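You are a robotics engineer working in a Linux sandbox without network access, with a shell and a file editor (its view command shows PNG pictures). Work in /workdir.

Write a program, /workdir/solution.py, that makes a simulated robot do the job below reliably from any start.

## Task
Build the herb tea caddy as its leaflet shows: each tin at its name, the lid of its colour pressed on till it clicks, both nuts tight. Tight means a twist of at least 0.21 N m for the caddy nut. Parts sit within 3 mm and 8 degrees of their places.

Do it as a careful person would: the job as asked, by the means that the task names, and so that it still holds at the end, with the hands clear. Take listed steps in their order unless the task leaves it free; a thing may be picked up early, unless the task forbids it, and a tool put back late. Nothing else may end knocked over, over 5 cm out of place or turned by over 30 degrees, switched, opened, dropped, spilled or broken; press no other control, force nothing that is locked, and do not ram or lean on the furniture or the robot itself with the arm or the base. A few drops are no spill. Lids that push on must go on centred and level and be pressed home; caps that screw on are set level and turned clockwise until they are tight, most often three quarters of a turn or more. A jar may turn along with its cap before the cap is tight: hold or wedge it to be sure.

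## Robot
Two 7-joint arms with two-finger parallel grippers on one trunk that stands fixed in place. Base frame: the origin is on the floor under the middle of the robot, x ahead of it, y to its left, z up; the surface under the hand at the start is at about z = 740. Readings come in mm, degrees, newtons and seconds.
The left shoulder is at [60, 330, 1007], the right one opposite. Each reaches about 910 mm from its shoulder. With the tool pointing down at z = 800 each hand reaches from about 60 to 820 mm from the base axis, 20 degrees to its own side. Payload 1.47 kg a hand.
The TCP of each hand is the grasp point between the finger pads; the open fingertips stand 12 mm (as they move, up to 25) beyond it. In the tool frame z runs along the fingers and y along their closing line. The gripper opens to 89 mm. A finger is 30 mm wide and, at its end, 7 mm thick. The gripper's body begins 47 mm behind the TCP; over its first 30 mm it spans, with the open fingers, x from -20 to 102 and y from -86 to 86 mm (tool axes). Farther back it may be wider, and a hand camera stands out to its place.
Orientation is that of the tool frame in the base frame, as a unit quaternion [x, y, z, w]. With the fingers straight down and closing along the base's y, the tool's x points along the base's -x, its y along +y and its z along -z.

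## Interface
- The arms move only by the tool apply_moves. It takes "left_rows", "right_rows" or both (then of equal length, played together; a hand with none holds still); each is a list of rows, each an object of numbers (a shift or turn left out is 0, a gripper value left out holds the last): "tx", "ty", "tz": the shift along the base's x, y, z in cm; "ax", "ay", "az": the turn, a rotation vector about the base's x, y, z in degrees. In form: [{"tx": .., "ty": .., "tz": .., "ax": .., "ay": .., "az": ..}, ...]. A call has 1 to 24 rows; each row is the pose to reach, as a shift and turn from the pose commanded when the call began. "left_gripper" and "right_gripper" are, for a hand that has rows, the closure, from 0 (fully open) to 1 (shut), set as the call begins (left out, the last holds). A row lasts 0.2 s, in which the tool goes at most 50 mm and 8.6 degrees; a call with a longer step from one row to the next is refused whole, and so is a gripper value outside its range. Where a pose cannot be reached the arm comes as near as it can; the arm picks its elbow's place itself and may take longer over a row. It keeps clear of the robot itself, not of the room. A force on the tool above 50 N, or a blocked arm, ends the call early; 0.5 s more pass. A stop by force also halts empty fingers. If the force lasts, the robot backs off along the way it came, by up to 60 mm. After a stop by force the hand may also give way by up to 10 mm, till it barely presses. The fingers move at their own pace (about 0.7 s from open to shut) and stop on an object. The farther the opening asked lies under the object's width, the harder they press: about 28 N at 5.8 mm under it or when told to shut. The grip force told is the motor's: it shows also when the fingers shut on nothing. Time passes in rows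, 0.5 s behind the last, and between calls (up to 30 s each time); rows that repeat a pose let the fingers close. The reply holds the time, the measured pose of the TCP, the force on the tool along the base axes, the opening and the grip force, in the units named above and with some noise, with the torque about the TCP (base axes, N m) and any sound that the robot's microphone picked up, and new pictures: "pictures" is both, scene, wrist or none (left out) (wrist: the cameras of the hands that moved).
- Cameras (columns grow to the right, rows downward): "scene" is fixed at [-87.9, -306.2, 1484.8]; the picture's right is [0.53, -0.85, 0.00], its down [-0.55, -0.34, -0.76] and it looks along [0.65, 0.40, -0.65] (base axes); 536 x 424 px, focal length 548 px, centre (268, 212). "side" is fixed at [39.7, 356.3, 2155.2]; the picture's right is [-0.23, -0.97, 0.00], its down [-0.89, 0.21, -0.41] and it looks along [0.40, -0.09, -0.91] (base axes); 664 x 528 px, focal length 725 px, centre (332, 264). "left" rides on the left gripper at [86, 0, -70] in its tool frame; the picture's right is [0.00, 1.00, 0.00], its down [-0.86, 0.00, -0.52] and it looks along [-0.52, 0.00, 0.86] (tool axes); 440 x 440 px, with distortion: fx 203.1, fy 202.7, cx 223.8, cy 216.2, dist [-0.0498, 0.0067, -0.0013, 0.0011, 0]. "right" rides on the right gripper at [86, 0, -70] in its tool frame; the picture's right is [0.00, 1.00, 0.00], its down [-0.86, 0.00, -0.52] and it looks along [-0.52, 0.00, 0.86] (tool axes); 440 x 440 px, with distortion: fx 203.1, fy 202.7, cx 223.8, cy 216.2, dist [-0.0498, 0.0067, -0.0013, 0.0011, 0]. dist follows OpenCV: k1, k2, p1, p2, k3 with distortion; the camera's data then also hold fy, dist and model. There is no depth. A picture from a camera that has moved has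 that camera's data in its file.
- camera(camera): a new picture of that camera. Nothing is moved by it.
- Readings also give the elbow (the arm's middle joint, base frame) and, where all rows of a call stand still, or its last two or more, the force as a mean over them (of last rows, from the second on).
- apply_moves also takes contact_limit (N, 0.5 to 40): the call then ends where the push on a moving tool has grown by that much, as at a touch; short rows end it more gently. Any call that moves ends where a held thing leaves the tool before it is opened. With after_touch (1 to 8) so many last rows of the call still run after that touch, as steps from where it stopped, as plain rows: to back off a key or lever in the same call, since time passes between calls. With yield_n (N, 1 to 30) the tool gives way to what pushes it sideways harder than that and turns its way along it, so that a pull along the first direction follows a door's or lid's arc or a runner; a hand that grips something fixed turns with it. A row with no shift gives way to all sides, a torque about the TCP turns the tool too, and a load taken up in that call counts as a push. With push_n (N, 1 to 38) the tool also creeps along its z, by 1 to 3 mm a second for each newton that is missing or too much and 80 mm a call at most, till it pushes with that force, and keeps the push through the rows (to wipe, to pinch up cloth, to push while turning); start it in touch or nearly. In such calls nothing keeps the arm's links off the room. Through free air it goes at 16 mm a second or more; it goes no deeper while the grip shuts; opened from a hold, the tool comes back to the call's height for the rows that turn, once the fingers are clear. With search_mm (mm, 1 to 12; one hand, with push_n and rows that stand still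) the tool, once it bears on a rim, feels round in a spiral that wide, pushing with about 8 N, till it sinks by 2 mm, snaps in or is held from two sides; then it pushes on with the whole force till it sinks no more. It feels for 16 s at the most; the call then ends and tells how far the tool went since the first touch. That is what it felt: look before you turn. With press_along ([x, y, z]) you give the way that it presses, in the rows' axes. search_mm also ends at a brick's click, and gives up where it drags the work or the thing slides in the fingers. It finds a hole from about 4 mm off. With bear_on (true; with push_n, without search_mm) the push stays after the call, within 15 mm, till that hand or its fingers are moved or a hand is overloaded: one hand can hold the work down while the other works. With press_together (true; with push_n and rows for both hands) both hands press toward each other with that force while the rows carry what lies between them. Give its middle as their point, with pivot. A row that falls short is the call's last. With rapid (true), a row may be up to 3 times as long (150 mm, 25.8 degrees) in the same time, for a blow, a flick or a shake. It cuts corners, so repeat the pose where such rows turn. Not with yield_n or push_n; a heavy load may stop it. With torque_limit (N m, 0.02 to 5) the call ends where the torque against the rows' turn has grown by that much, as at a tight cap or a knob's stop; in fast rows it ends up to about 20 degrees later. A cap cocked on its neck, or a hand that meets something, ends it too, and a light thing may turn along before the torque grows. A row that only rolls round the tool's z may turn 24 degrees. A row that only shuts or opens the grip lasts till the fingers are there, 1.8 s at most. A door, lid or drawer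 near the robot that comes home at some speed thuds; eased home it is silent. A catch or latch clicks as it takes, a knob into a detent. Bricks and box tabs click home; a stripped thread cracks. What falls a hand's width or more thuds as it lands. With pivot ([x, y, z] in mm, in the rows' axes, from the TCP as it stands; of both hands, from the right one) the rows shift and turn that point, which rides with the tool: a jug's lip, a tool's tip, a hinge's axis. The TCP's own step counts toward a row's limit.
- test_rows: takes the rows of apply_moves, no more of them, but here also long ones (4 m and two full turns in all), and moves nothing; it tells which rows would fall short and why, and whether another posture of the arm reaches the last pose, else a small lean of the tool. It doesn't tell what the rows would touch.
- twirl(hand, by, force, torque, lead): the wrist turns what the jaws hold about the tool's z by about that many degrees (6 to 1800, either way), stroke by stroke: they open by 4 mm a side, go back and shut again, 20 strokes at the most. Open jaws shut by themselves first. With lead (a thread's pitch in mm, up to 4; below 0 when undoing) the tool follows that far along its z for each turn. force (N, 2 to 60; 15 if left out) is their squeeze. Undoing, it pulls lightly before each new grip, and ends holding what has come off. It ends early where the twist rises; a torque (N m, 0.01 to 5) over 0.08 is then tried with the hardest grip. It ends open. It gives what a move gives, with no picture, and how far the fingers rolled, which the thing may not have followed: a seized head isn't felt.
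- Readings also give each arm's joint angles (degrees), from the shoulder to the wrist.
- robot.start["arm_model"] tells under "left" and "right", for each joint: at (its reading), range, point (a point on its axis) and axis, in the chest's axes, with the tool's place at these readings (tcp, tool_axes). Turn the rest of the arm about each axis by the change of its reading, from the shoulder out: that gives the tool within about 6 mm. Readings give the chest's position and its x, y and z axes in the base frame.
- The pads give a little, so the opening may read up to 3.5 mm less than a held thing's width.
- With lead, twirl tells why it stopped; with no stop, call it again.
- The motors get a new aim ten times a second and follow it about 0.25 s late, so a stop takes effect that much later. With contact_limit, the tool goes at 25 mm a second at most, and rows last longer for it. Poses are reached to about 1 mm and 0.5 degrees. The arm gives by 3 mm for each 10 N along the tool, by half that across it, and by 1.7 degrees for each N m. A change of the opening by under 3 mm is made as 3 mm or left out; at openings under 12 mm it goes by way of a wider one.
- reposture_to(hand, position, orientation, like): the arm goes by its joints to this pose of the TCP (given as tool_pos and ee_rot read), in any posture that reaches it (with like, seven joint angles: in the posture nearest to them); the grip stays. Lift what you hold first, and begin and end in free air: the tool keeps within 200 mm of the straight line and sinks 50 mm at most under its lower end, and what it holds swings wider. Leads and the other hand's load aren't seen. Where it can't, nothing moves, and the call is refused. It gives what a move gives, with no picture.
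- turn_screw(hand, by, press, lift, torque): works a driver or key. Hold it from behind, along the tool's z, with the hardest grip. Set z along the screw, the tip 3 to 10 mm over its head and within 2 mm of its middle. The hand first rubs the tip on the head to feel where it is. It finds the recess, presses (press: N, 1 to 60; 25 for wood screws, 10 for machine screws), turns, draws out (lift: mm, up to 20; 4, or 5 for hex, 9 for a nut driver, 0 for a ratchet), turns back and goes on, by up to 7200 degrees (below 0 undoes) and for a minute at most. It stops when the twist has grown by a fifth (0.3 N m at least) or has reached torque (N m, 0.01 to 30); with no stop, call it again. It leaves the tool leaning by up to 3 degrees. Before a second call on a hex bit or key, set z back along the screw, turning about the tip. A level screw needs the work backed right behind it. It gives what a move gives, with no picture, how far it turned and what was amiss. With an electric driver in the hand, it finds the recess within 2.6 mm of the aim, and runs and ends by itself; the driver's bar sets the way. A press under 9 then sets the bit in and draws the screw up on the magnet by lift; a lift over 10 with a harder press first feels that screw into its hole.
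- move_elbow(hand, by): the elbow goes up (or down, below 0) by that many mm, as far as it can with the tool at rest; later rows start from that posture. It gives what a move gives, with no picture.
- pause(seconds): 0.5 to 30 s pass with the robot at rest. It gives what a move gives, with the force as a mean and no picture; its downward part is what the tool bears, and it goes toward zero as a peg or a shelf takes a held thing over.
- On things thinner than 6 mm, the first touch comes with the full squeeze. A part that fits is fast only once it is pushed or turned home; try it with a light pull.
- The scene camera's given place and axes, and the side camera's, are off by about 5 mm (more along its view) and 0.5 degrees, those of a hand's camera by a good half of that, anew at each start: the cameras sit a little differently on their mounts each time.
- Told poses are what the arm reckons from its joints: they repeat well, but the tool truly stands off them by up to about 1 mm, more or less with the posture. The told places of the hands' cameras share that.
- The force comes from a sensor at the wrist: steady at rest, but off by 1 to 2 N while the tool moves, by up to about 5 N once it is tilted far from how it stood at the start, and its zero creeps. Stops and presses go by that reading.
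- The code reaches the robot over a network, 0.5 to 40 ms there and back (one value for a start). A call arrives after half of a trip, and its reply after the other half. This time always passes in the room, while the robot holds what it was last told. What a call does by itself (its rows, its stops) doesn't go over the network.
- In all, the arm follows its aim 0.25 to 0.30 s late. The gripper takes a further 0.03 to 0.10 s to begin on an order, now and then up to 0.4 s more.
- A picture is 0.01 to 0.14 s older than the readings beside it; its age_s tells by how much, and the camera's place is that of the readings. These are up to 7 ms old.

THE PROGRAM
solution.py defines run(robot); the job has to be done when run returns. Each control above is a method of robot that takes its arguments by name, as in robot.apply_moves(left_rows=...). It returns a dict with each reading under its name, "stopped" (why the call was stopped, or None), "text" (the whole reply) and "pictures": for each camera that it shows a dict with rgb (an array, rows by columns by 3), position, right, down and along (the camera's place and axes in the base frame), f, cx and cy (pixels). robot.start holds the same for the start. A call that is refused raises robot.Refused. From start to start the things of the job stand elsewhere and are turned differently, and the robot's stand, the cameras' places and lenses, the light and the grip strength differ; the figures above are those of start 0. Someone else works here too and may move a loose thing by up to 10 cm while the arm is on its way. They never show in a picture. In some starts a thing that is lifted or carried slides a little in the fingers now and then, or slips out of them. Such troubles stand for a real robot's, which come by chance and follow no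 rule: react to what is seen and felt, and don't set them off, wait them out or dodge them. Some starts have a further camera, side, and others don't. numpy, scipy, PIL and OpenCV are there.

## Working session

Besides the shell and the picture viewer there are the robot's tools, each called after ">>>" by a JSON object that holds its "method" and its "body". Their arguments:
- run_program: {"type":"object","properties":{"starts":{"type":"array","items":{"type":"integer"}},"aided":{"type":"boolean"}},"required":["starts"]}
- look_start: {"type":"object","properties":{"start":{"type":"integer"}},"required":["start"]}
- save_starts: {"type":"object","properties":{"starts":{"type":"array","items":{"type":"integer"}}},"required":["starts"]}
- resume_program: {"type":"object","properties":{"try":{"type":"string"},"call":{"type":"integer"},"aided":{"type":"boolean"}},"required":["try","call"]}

Start 0 reads:
clock: 0.0
left_tool_pos: [465.4, 246.1, 1021.9]
left_ee_rot: [-0.001, 1.0, 0.0, 0.0]
left_force: [0.0, 0.1, 0.0]
left_wrist_torque: [-0.01, 0.0, 0.0]
left_finger_gap: 88.8
left_finger_force: 0.1
left_joint angles: [75.6, -23.5, -54.8, 120.1, -19.7, 74.9, -151.3]
left_elbow: [78.9, 426.8, 1288.1]
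right_tool_pos: [424.1, -183.5, 1057.3]
right_ee_rot: [0.001, 1.0, 0.002, -0.001]
right_force: [0.0, 0.0, 0.1]
right_wrist_torque: [0.0, 0.01, 0.0]
right_finger_gap: 88.8
right_finger_force: 0.0
right_joint angles: [82.7, -28.3, -48.5, 118.5, -20.8, 81.7, -138.9]
right_elbow: [85.1, -442.0, 1280.8]
chest position: [-0.2, 0.1, 1007.1]
chest axes: [[1.0, 0.0004, 0.0], [-0.0004, 1.0, 0.0], [0.0, 0.0, 1.0]]
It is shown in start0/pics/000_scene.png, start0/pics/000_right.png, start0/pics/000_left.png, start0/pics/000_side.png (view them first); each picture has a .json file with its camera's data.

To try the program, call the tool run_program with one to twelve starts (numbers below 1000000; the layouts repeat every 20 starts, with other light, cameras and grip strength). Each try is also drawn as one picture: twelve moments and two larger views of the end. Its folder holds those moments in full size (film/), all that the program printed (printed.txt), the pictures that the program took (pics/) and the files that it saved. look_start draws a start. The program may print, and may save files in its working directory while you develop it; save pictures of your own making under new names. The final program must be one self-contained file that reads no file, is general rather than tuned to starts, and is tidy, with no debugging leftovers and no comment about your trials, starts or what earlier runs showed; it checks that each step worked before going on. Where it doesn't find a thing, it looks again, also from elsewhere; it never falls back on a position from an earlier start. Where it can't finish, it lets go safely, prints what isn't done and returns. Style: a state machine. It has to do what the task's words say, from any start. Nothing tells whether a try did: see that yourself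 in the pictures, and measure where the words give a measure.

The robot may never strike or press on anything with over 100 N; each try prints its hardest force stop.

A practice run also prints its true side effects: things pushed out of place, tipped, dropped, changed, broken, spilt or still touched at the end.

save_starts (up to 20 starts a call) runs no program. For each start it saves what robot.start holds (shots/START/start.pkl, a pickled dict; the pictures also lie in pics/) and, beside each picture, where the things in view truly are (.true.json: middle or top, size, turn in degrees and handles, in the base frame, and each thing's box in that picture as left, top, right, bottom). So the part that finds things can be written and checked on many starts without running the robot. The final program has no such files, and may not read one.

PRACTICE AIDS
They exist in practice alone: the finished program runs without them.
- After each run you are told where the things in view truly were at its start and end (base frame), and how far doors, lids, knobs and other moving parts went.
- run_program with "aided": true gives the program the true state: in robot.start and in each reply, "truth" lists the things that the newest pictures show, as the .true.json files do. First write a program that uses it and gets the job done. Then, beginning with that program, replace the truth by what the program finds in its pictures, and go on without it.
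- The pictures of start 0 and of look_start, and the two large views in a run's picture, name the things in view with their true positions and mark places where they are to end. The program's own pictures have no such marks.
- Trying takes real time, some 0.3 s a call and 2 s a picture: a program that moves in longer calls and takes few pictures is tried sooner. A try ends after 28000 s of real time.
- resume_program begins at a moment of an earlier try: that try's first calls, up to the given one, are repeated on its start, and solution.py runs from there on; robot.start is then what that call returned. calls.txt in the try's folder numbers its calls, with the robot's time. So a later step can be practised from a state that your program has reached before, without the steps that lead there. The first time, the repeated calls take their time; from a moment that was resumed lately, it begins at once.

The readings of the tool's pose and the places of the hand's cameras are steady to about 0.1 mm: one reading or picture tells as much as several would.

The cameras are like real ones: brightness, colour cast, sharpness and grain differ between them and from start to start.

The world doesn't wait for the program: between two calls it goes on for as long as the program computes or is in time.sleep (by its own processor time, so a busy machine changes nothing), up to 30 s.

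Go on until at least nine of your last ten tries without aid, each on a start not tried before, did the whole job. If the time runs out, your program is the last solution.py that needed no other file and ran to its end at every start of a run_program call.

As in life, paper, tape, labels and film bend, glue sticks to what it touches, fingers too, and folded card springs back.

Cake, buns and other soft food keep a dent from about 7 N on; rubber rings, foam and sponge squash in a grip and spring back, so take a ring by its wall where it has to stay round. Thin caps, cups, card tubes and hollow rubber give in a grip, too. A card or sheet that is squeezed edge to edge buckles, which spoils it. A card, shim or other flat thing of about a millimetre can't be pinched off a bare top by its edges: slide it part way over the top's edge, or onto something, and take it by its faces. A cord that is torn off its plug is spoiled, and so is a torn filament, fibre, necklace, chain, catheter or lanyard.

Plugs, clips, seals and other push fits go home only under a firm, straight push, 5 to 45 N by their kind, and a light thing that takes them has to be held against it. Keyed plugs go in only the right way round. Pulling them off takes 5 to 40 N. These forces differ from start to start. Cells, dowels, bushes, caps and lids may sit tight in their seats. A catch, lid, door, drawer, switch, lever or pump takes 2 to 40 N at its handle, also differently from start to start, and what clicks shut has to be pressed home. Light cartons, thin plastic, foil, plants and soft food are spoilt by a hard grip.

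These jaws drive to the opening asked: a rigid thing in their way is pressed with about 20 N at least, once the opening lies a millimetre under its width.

```bash
cd /workdir; ls -laR . | head -60; cat start0/pics/*.json; nproc; free -g; python3 -c "import cv2, scipy, numpy; print(cv2.__version__, scipy.__version__, numpy.__version__)"; python3 --version; pip list 2>/dev/null
```

```text
.:
total 16
drwxr-xr-x  4 agent agent 4096 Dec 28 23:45 .
drwxr-xr-x 22 root  root  4096 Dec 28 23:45 ..
drwxr-xr-x  2 agent agent 4096 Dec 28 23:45 pics
drwxr-xr-x  3 agent agent 4096 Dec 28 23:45 start0

./pics:
total 8
drwxr-xr-x 2 agent agent 4096 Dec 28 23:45 .
drwxr-xr-x 4 agent agent 4096 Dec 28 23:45 ..

./start0:
total 12
drwxr-xr-x 3 agent agent 4096 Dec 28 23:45 .
drwxr-xr-x 4 agent agent 4096 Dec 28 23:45 ..
drwxr-xr-x 2 agent agent 4096 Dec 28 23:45 pics

./start0/pics:
total 1636
drwxr-xr-x 2 agent agent   4096 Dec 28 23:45 .
drwxr-xr-x 3 agent agent   4096 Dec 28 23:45 ..
-rw-r--r-- 1 agent agent    271 Jan  1  1970 000_left.json
-rw-r--r-- 1 agent agent 343645 Jan  1  1970 000_left.png
-rw-r--r-- 1 agent agent    272 Jan  1  1970 000_right.json
-rw-r--r-- 1 agent agent 261686 Jan  1  1970 000_right.png
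-rw-r--r-- 1 agent agent    196 Jan  1  1970 000_scene.json
-rw-r--r-- 1 agent agent 425261 Jan  1  1970 000_scene.png
-rw-r--r-- 1 agent agent    196 Jan  1  1970 000_side.json
-rw-r--r-- 1 agent agent 614450 Jan  1  1970 000_side.png
{"position": [378.2, 246.6, 1092.2], "right": [-0.0014, 1.0, 0.0002], "down": [0.8559, 0.001, 0.5172], "along": [0.5172, 0.0009, -0.8559], "f": 203.1, "cx": 223.8, "cy": 216.2, "fy": 202.7, "dist": [-0.0498, 0.0067, -0.0013, 0.0011, 0], "model": "radial", "age_s": 0.052}{"position": [337.8, -183.3, 1127.4], "right": [0.0019, 1.0, 0.0032], "down": [0.8565, -0.0032, 0.5162], "along": [0.5162, 0.0018, -0.8565], "f": 203.1, "cx": 223.8, "cy": 216.2, "fy": 202.7, "dist": [-0.0498, 0.0067, -0.0013, 0.0011, 0], "model": "radial", "age_s": 0.04}{"position": [-87.9, -306.2, 1484.8], "right": [0.5263, -0.8503, 0.0], "down": [-0.5519, -0.3416, -0.7607], "along": [0.6468, 0.4004, -0.6491], "f": 548.3, "cx": 268.0, "cy": 212.0, "age_s": 0.08}{"position": [39.7, 356.3, 2155.2], "right": [-0.2273, -0.9738, 0.0], "down": [-0.8893, 0.2075, -0.4076], "along": [0.3969, -0.0926, -0.9132], "f": 725.3, "cx": 332.0, "cy": 264.0, "age_s": 0.047}2
               total        used        free      shared  buff/cache   available
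Mem:               3           0           3           0           0           3
Swap:              0           0           0
4.12.0 1.16.1 2.3.5
Python 3.13.15
```

View /workdir/start0/pics/000_scene.png

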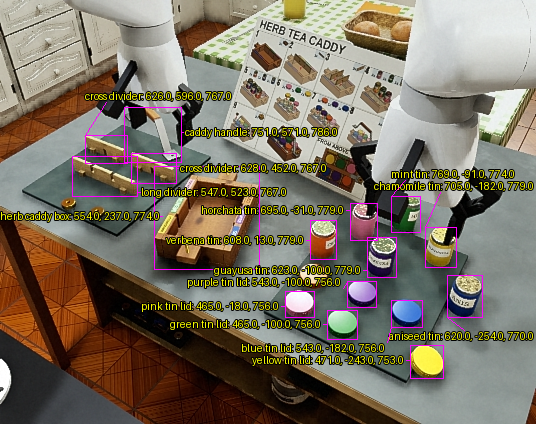

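View /workdir/start0/pics/000_right.png

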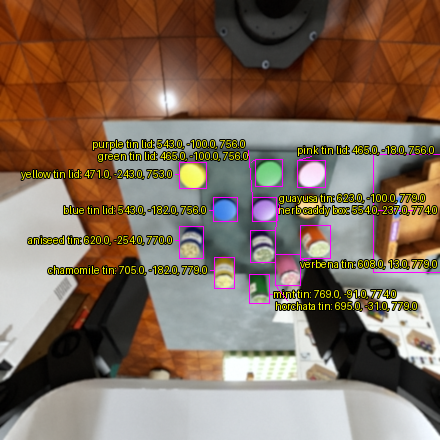

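View /workdir/start0/pics/000_left.png

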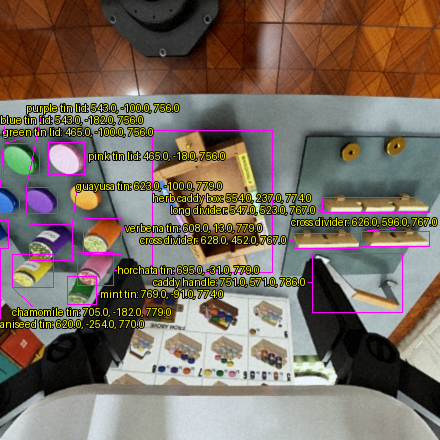

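View /workdir/start0/pics/000_side.png

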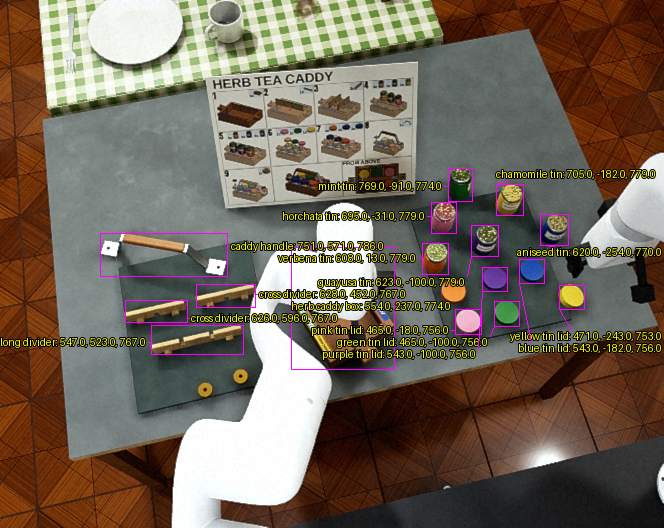

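>>> {"method": "save_starts", "body": {"starts": [0,1,2,3,4,5,6,7,8,9,10,11,12,13,14,15,16,17,18,19]}}

```text
shots/0: start.pkl, pics/000_scene.true.json, pics/000_right.true.json, pics/000_left.true.json, pics/000_side.true.json
shots/1: start.pkl, pics/000_scene.true.json, pics/000_right.true.json, pics/000_left.true.json, pics/000_side.true.json
shots/2: start.pkl, pics/000_scene.true.json, pics/000_right.true.json, pics/000_left.true.json, pics/000_side.true.json
shots/3: start.pkl, pics/000_scene.true.json, pics/000_right.true.json, pics/000_left.true.json, pics/000_side.true.json
shots/4: start.pkl, pics/000_scene.true.json, pics/000_right.true.json, pics/000_left.true.json, pics/000_side.true.json
shots/5: start.pkl, pics/000_scene.true.json, pics/000_right.true.json, pics/000_left.true.json, pics/000_side.true.json
shots/6: start.pkl, pics/000_scene.true.json, pics/000_right.true.json, pics/000_left.true.json, pics/000_side.true.json
shots/7: start.pkl, pics/000_scene.true.json, pics/000_right.true.json, pics/000_left.true.json, pics/000_side.true.json
shots/8: start.pkl, pics/000_scene.true.json, pics/000_right.true.json, pics/000_left.true.json, pics/000_side.true.json
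shots/9: start.pkl, pics/000_scene.true.json, pics/000_right.true.json, pics/000_left.true.json, pics/000_side.true.json
shots/10: start.pkl, pics/000_scene.true.json, pics/000_right.true.json, pics/000_left.true.json, pics/000_side.true.json
shots/11: start.pkl, pics/000_scene.true.json, pics/000_right.true.json, pics/000_left.true.json, pics/000_side.true.json
shots/12: start.pkl, pics/000_scene.true.json, pics/000_right.true.json, pics/000_left.true.json, pics/000_side.true.json
shots/13: start.pkl, pics/000_scene.true.json, pics/000_right.true.json, pics/000_left.true.json, pics/000_side.true.json
shots/14: start.pkl, pics/000_scene.true.json, pics/000_right.true.json, pics/000_left.true.json, pics/000_side.true.json
shots/15: start.pkl, pics/000_scene.true.json, pics/000_right.true.json, pics/000_left.true.json, pics/000_side.true.json
shots/16: start.pkl, pics/000_scene.true.json, pics/000_right.true.json, pics/000_left.true.json, pics/000_side.true.json
shots/17: start.pkl, pics/000_scene.true.json, pics/000_right.true.json, pics/000_left.true.json, pics/000_side.true.json
shots/18: start.pkl, pics/000_scene.true.json, pics/000_right.true.json, pics/000_left.true.json, pics/000_side.true.json
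shots/19: start.pkl, pics/000_scene.true.json, pics/000_right.true.json, pics/000_left.true.json, pics/000_side.true.json
```

```bash
cd /workdir; ls shots/0 shots/0/pics; cat shots/0/pics/000_scene.true.json; echo; cat shots/0/pics/000_left.true.json; echo; python3 -c "
import pickle
d=pickle.load(open('shots/0/start.pkl','rb'))
for k,v in d.items():
    if k=='pictures':
        for c,p in v.items():
            print(c,{a:(b if a!='rgb' else b.shape) for a,b in p.items()})
    else: print(k,v)
"
```

```text
shots/0:
pics
start.pkl

shots/0/pics:
000_left.json
000_left.png
000_left.true.json
000_right.json
000_right.png
000_right.true.json
000_scene.json
000_scene.png
000_scene.true.json
000_side.json
000_side.png
000_side.true.json
{"time_s": 0.0, "things": [{"name": "herb caddy box", "centre": [554.0, 237.0, 774.0], "size": [272.0, 148.0, 69.0], "yaw": 18.0, "tilt": 0, "foot_top_z": [740.0, 809.0], "box": [154, 166, 259, 269]}, {"name": "long divider", "centre": [547.0, 523.0, 767.0], "size": [179.0, 8.0, 37.0], "yaw": -89.0, "tilt": 0, "foot_top_z": [749.0, 786.0], "box": [72, 156, 137, 196]}, {"name": "cross divider", "centre": [626.0, 596.0, 767.0], "size": [119.0, 8.0, 37.0], "yaw": -89.0, "tilt": 0, "foot_top_z": [749.0, 786.0], "box": [85, 135, 127, 163]}, {"name": "cross divider", "centre": [628.0, 452.0, 767.0], "size": [119.0, 8.0, 37.0], "yaw": -89.0, "tilt": 0, "foot_top_z": [749.0, 786.0], "box": [131, 153, 176, 183]}, {"name": "chamomile tin", "centre": [705.0, -182.0, 779.0], "size": [46.0, 46.0, 60.0], "yaw": -90.0, "tilt": 0, "foot_top_z": [749.0, 809.0], "box": [425, 227, 456, 267]}, {"name": "mint tin", "centre": [769.0, -91.0, 774.0], "size": [46.0, 46.0, 60.0], "yaw": 3.0, "tilt": 14, "foot_top_z": [739.0, 809.0], "box": [391, 196, 420, 232]}, {"name":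 "horchata tin", "centre": [695.0, -31.0, 779.0], "size": [46.0, 46.0, 60.0], "yaw": 87.0, "tilt": 0, "foot_top_z": [749.0, 809.0], "box": [350, 203, 377, 240]}, {"name": "aniseed tin", "centre": [620.0, -254.0, 770.0], "size": [46.0, 46.0, 60.0], "yaw": -97.0, "tilt": 0, "foot_top_z": [740.0, 800.0], "box": [447, 275, 482, 317]}, {"name": "guayusa tin", "centre": [623.0, -100.0, 779.0], "size": [46.0, 46.0, 60.0], "yaw": -90.0, "tilt": 0, "foot_top_z": [749.0, 809.0], "box": [367, 237, 396, 277]}, {"name": "verbena tin", "centre": [608.0, 13.0, 779.0], "size": [46.0, 46.0, 60.0], "yaw": 14.0, "tilt": 0, "foot_top_z": [749.0, 809.0], "box": [310, 220, 336, 259]}, {"name": "caddy handle", "centre": [751.0, 571.0, 786.0], "size": [272.0, 32.0, 82.0], "yaw": -114.0, "tilt": 2, "foot_top_z": [740.0, 832.0], "box": [124, 107, 181, 162]}, {"name": "yellow tin lid", "centre": [471.0, -243.0, 753.0], "size": [49.0, 49.0, 14.0], "yaw": -107.0, "tilt": 15, "foot_top_z": [738.0, 767.0], "box": [410, 345, 443, 378]}, {"name": "green tin lid", "centre": [465.0, -100.0, 756.0], "size": [49.0, 49.0, 14.0], "yaw": -90.0, "tilt": 0, "foot_top_z": [749.0, 763.0], "box": [327, 310, 357, 339]}, {"name": "pink tin lid", "centre": [465.0, -18.0, 756.0], "size": [49.0, 49.0, 14.0], "yaw": -90.0, "tilt": 0, "foot_top_z": [749.0, 763.0], "box": [285, 291, 314, 317]}, {"name": "blue tin lid", "centre": [543.0, -182.0, 756.0], "size": [49.0, 49.0, 14.0], "yaw": -90.0, "tilt": 0, "foot_top_z": [749.0, 763.0], "box": [391, 300, 422, 327]}, {"name": "purple tin lid", "centre": [543.0, -100.0, 756.0], "size": [49.0, 49.0, 14.0], "yaw": -90.0, "tilt": 0, "foot_top_z": [749.0, 763.0], "box": [347, 281, 376, 307]}]}
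{"time_s": 0.0, "things": [{"name": "herb caddy box", "centre": [554.0, 237.0, 774.0], "size": [272.0, 148.0, 69.0], "yaw": 18.0, "tilt": 0, "foot_top_z": [740.0, 809.0], "box": [152, 130, 272, 272]}, {"name": "long divider", "centre": [547.0, 523.0, 767.0], "size": [179.0, 8.0, 37.0], "yaw": -89.0, "tilt": 0, "foot_top_z": [749.0, 786.0], "box": [322, 197, 429, 212]}, {"name": "cross divider", "centre": [626.0, 596.0, 767.0], "size": [119.0, 8.0, 37.0], "yaw": -89.0, "tilt": 0, "foot_top_z": [749.0, 786.0], "box": [361, 231, 429, 246]}, {"name": "cross divider", "centre": [628.0, 452.0, 767.0], "size": [119.0, 8.0, 37.0], "yaw": -89.0, "tilt": 0, "foot_top_z": [749.0, 786.0], "box": [293, 233, 359, 248]}, {"name": "chamomile tin", "centre": [705.0, -182.0, 779.0], "size": [46.0, 46.0, 60.0], "yaw": -90.0, "tilt": 0, "foot_top_z": [749.0, 809.0], "box": [12, 254, 53, 287]}, {"name": "mint tin", "centre": [769.0, -91.0, 774.0], "size": [46.0, 46.0, 60.0], "yaw": 3.0, "tilt": 14, "foot_top_z": [739.0, 809.0], "box": [67, 276, 96, 304]}, {"name": "horchata tin", "centre": [695.0, -31.0, 779.0], "size": [46.0, 46.0, 60.0], "yaw": 87.0, "tilt": 0, "foot_top_z": [749.0, 809.0], "box": [77, 252, 113, 285]}, {"name": "aniseed tin", "centre": [620.0, -254.0, 770.0], "size": [46.0, 46.0, 60.0], "yaw": -97.0, "tilt": 0, "foot_top_z": [740.0, 800.0], "box": [-11, 220, 8, 248]}, {"name": "guayusa tin", "centre": [623.0, -100.0, 779.0], "size": [46.0, 46.0, 60.0], "yaw": -90.0, "tilt": 0, "foot_top_z": [749.0, 809.0], "box": [29, 224, 72, 260]}, {"name": "verbena tin", "centre": [608.0, 13.0, 779.0], "size": [46.0, 46.0, 60.0], "yaw": 14.0, "tilt": 0, "foot_top_z": [749.0, 809.0], "box": [83, 218, 121, 254]}, {"name": "caddy handle", "centre": [751.0, 571.0, 786.0], "size": [272.0, 32.0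, 82.0], "yaw": -114.0, "tilt": 2, "foot_top_z": [740.0, 832.0], "box": [312, 253, 402, 312]}, {"name": "yellow tin lid", "centre": [471.0, -243.0, 753.0], "size": [49.0, 49.0, 14.0], "yaw": -107.0, "tilt": 15, "foot_top_z": [738.0, 767.0]}, {"name": "green tin lid", "centre": [465.0, -100.0, 756.0], "size": [49.0, 49.0, 14.0], "yaw": -90.0, "tilt": 0, "foot_top_z": [749.0, 763.0], "box": [3, 143, 39, 175]}, {"name": "pink tin lid", "centre": [465.0, -18.0, 756.0], "size": [49.0, 49.0, 14.0], "yaw": -90.0, "tilt": 0, "foot_top_z": [749.0, 763.0], "box": [48, 142, 84, 174]}, {"name": "blue tin lid", "centre": [543.0, -182.0, 756.0], "size": [49.0, 49.0, 14.0], "yaw": -90.0, "tilt": 0, "foot_top_z": [749.0, 763.0], "box": [-11, 187, 19, 213]}, {"name": "purple tin lid", "centre": [543.0, -100.0, 756.0], "size": [49.0, 49.0, 14.0], "yaw": -90.0, "tilt": 0, "foot_top_z": [749.0, 763.0], "box": [26, 187, 57, 213]}]}
stopped None
text clock: 0.0
left_tool_pos: [465.4, 246.1, 1021.9]
left_ee_rot: [-0.001, 1.0, 0.0, 0.0]
left_force: [0.0, 0.1, 0.0]
left_wrist_torque: [-0.01, 0.0, 0.0]
left_finger_gap: 88.8
left_finger_force: 0.1
left_joint angles: [75.6, -23.5, -54.8, 120.1, -19.7, 74.9, -151.3]
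left_elbow: [78.9, 426.8, 1288.1]
right_tool_pos: [424.1, -183.5, 1057.3]
right_ee_rot: [0.001, 1.0, 0.002, -0.001]
right_force: [0.0, 0.0, 0.1]
right_wrist_torque: [0.0, 0.01, 0.0]
right_finger_gap: 88.8
right_finger_force: 0.0
right_joint angles: [82.7, -28.3, -48.5, 118.5, -20.8, 81.7, -138.9]
right_elbow: [85.1, -442.0, 1280.8]
chest position: [-0.2, 0.1, 1007.1]
chest axes: [[1.0, 0.0004, 0.0], [-0.0004, 1.0, 0.0], [0.0, 0.0, 1.0]]
clock 0.0
left_tool_pos [465.4, 246.1, 1021.9]
left_ee_rot [-0.001, 1.0, 0.0, 0.0]
left_force [0.0, 0.1, 0.0]
left_wrist_torque [-0.01, 0.0, 0.0]
left_finger_gap 88.8
left_finger_force 0.1
left_joint angles [75.6, -23.5, -54.8, 120.1, -19.7, 74.9, -151.3]
left_elbow [78.9, 426.8, 1288.1]
right_tool_pos [424.1, -183.5, 1057.3]
right_ee_rot [0.001, 1.0, 0.002, -0.001]
right_force [0.0, 0.0, 0.1]
right_wrist_torque [0.0, 0.01, 0.0]
right_finger_gap 88.8
right_finger_force 0.0
right_joint angles [82.7, -28.3, -48.5, 118.5, -20.8, 81.7, -138.9]
right_elbow [85.1, -442.0, 1280.8]
chest position [-0.2, 0.1, 1007.1]
chest axes [[1.0, 0.0004, 0.0], [-0.0004, 1.0, 0.0], [0.0, 0.0, 1.0]]
scene {'position': array([ -87.9, -306.2, 1484.8]), 'right': array([ 0.5263, -0.8503,  0.    ]), 'down': array([-0.5519, -0.3416, -0.7607]), 'along': array([ 0.6468,  0.4004, -0.6491]), 'f': 548.3, 'cx': 268.0, 'cy': 212.0, 'age_s': 0.08, 'rgb': (424, 536, 3)}
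right {'position': array([ 337.8, -183.3, 1127.4]), 'right': array([0.0019, 1.    , 0.0032]), 'down': array([ 0.8565, -0.0032,  0.5162]), 'along': array([ 0.5162,  0.0018, -0.8565]), 'f': 203.1, 'cx': 223.8, 'cy': 216.2, 'fy': 202.7, 'dist': array([-0.0498,  0.0067, -0.0013,  0.0011,  0.    ]), 'model': 'radial', 'age_s': 0.04, 'rgb': (440, 440, 3)}
left {'position': array([ 378.2,  246.6, 1092.2]), 'right': array([-1.4e-03,  1.0e+00,  2.0e-04]), 'down': array([0.8559, 0.001 , 0.5172]), 'along': array([ 0.5172,  0.0009, -0.8559]), 'f': 203.1, 'cx': 223.8, 'cy': 216.2, 'fy': 202.7, 'dist': array([-0.0498,  0.0067, -0.0013,  0.0011,  0.    ]), 'model': 'radial', 'age_s': 0.052, 'rgb': (440, 440, 3)}
side {'position': array([  39.7,  356.3, 2155.2]), 'right': array([-0.2273, -0.9738,  0.    ]), 'down': array([-0.8893,  0.2075, -0.4076]), 'along': array([ 0.3969, -0.0926, -0.9132]), 'f': 725.3, 'cx': 332.0, 'cy': 264.0, 'age_s': 0.047, 'rgb': (528, 664, 3)}
arm_model {'left': {'at': [75.64, -23.51, -54.76, 120.12, -19.72, 74.87, -151.35], 'range': [[-175.0, 175.0], [-116.0, 118.0], [-175.0, 175.0], [-3.0, 181.0], [-175.0, 175.0], [-95.0, 178.0], [-175.0, 175.0]], 'point': [[60.0, 330.0, 0.0], [60.0, 330.0, 0.0], [31.0, 443.2, 268.7], [79.4, 426.9, 280.8], [399.0, 282.5, 261.7], [399.0, 282.5, 261.7], [465.7, 246.2, 164.7]], 'axis': [[0.0, 0.0, -1.0], [0.9688, 0.248, 0.0], [0.0989, -0.3864, -0.917], [0.3732, 0.8687, -0.3258], [-0.8475, 0.462, 0.2611], [0.4787, 0.878, 0.0], [0.0001, 0.0, 1.0]], 'slides': [False, False, False, False, False, False, False], 'tcp': [465.7, 246.2, 14.9], 'tool_axes': [[-1.0, -0.001, 0.0001], [-0.001, 1.0, 0.0], [-0.0001, 0.0, -1.0]]}, 'right': {'at': [82.7, -28.31, -48.47, 118.46, -20.84, 81.72, -138.89], 'range': [[-175.0, 175.0], [-116.0, 118.0],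 [-175.0, 175.0], [-3.0, 181.0], [-175.0, 175.0], [-95.0, 178.0], [-175.0, 175.0]], 'point': [[60.0, -330.0, 0.0], [60.0, -330.0, 0.0], [42.3, -467.8, 258.0], [85.2, -442.4, 274.5], [367.0, -234.1, 297.0], [367.0, -234.1, 297.0], [424.3, -184.0, 200.1]], 'axis': [[0.0, 0.0, 1.0], [-0.9919, 0.1271, 0.0], [-0.0603, -0.4704, 0.8804], [-0.5739, 0.738, 0.355], [0.7467, 0.6496, -0.1432], [-0.656, 0.7547, 0.003], [-0.0013, 0.0029, -1.0]], 'slides': [False, False, False, False, False, False, False], 'tcp': [424.1, -183.5, 50.3], 'tool_axes': [[-1.0, 0.002, 0.0013], [0.002, 1.0, 0.0029], [-0.0013, 0.0029, -1.0]]}}
```

```bash
cd /workdir; mkdir -p v; cat > mont.py <<'E'
import pickle,sys,cv2,numpy as np
def load(s): return pickle.load(open(f'/workdir/shots/{s}/start.pkl','rb'))
def mont(ims,cols,path):
    h=max(i.shape[0] for i in ims); w=max(i.shape[1] for i in ims)
    rows=(len(ims)+cols-1)//cols
    M=np.zeros((rows*h,cols*w,3),np.uint8)
    for k,i in enumerate(ims):
        M[k//cols*h:k//cols*h+i.shape[0],k%cols*w:k%cols*w+i.shape[1]]=i
    cv2.imwrite(path,M[:,:,::-1])
if __name__=='__main__':
    for a in range(0,20,10):
        ims=[]
        for s in range(a,a+10):
            d=load(s); im=d['scene']['rgb'].copy() if 'scene' in d else d['pictures']['scene']['rgb'].copy()
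            cv2.putText(im,str(s),(5,20),0,0.7,(255,0,0),2); ims.append(im)
        mont(ims,4,f'v/scene{a}.png')
E
python3 mont.py; python3 -c "
from mont import *
for s in range(20):
    d=load(s); print(s,[k for k in d if isinstance(d[k],dict)], d['left_tool_pos'],d['right_tool_pos'],d['chest position'],d['scene']['position'],d['scene']['f'],d['left']['f'],d['left']['rgb'].shape)
d=load(0)
cv2.imwrite('v/a.png',cv2.resize(d['side']['rgb'][50:220,190:430,::-1],None,fx=5,fy=5,interpolation=cv2.INTER_CUBIC))
"
```

```text
Traceback (most recent call last):
  File "<string>", line 4, in <module>
    d=load(s); print(s,[k for k in d if isinstance(d[k],dict)], d['left_tool_pos'],d['right_tool_pos'],d['chest position'],d['scene']['position'],d['scene']['f'],d['left']['f'],d['left']['rgb'].shape)
                                                                                                                           ~^^^^^^^^^
KeyError: 'scene'
```

View /workdir/v/scene0.png

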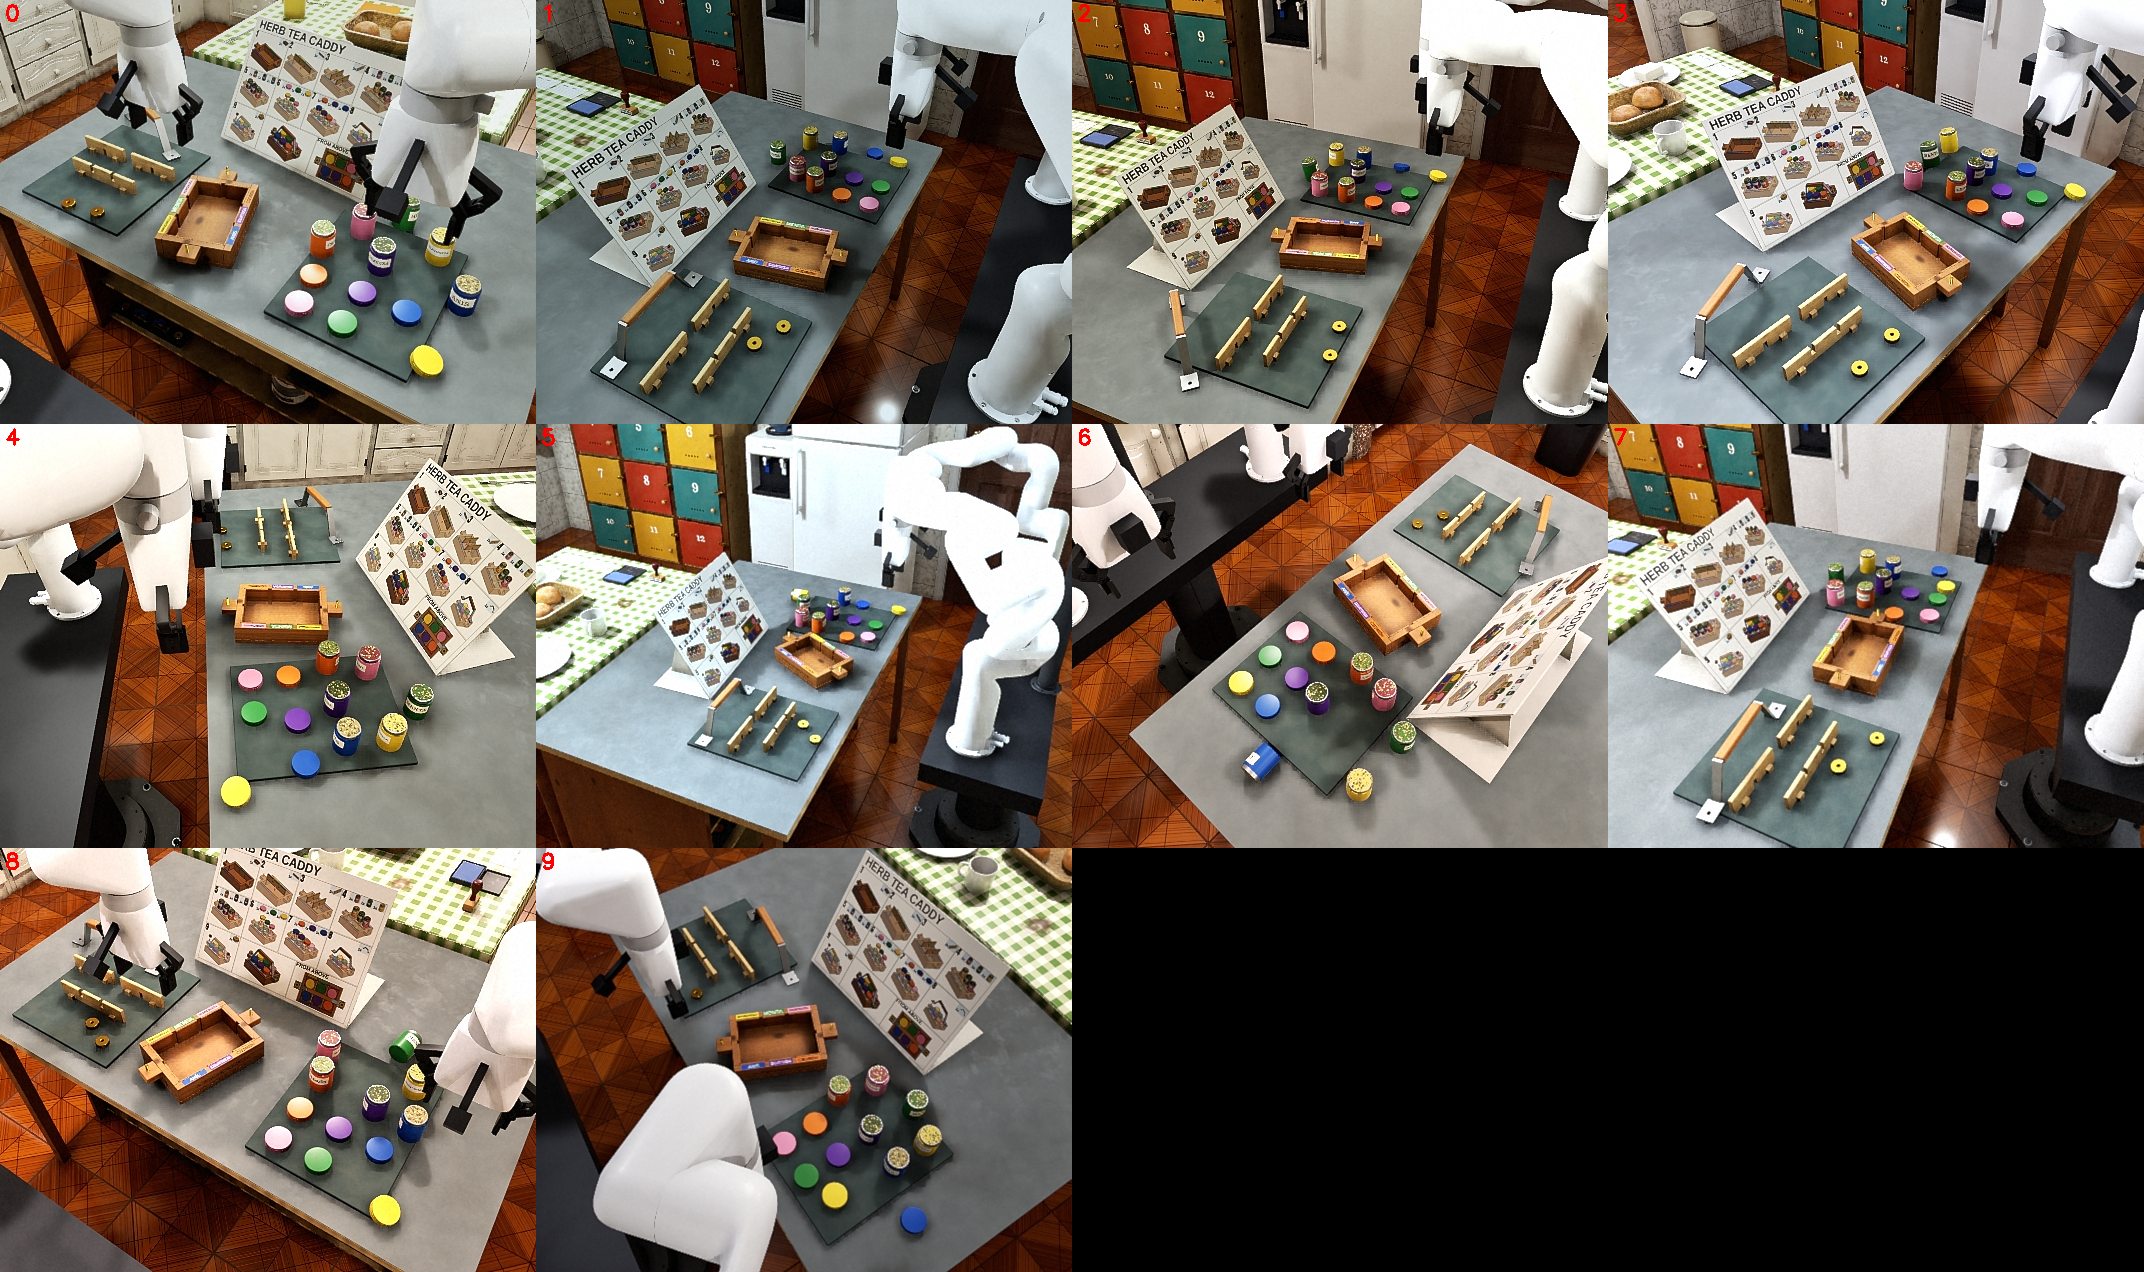

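View /workdir/v/a.png

```text
The path /workdir/v/a.png does not exist. Please provide a valid path.
```

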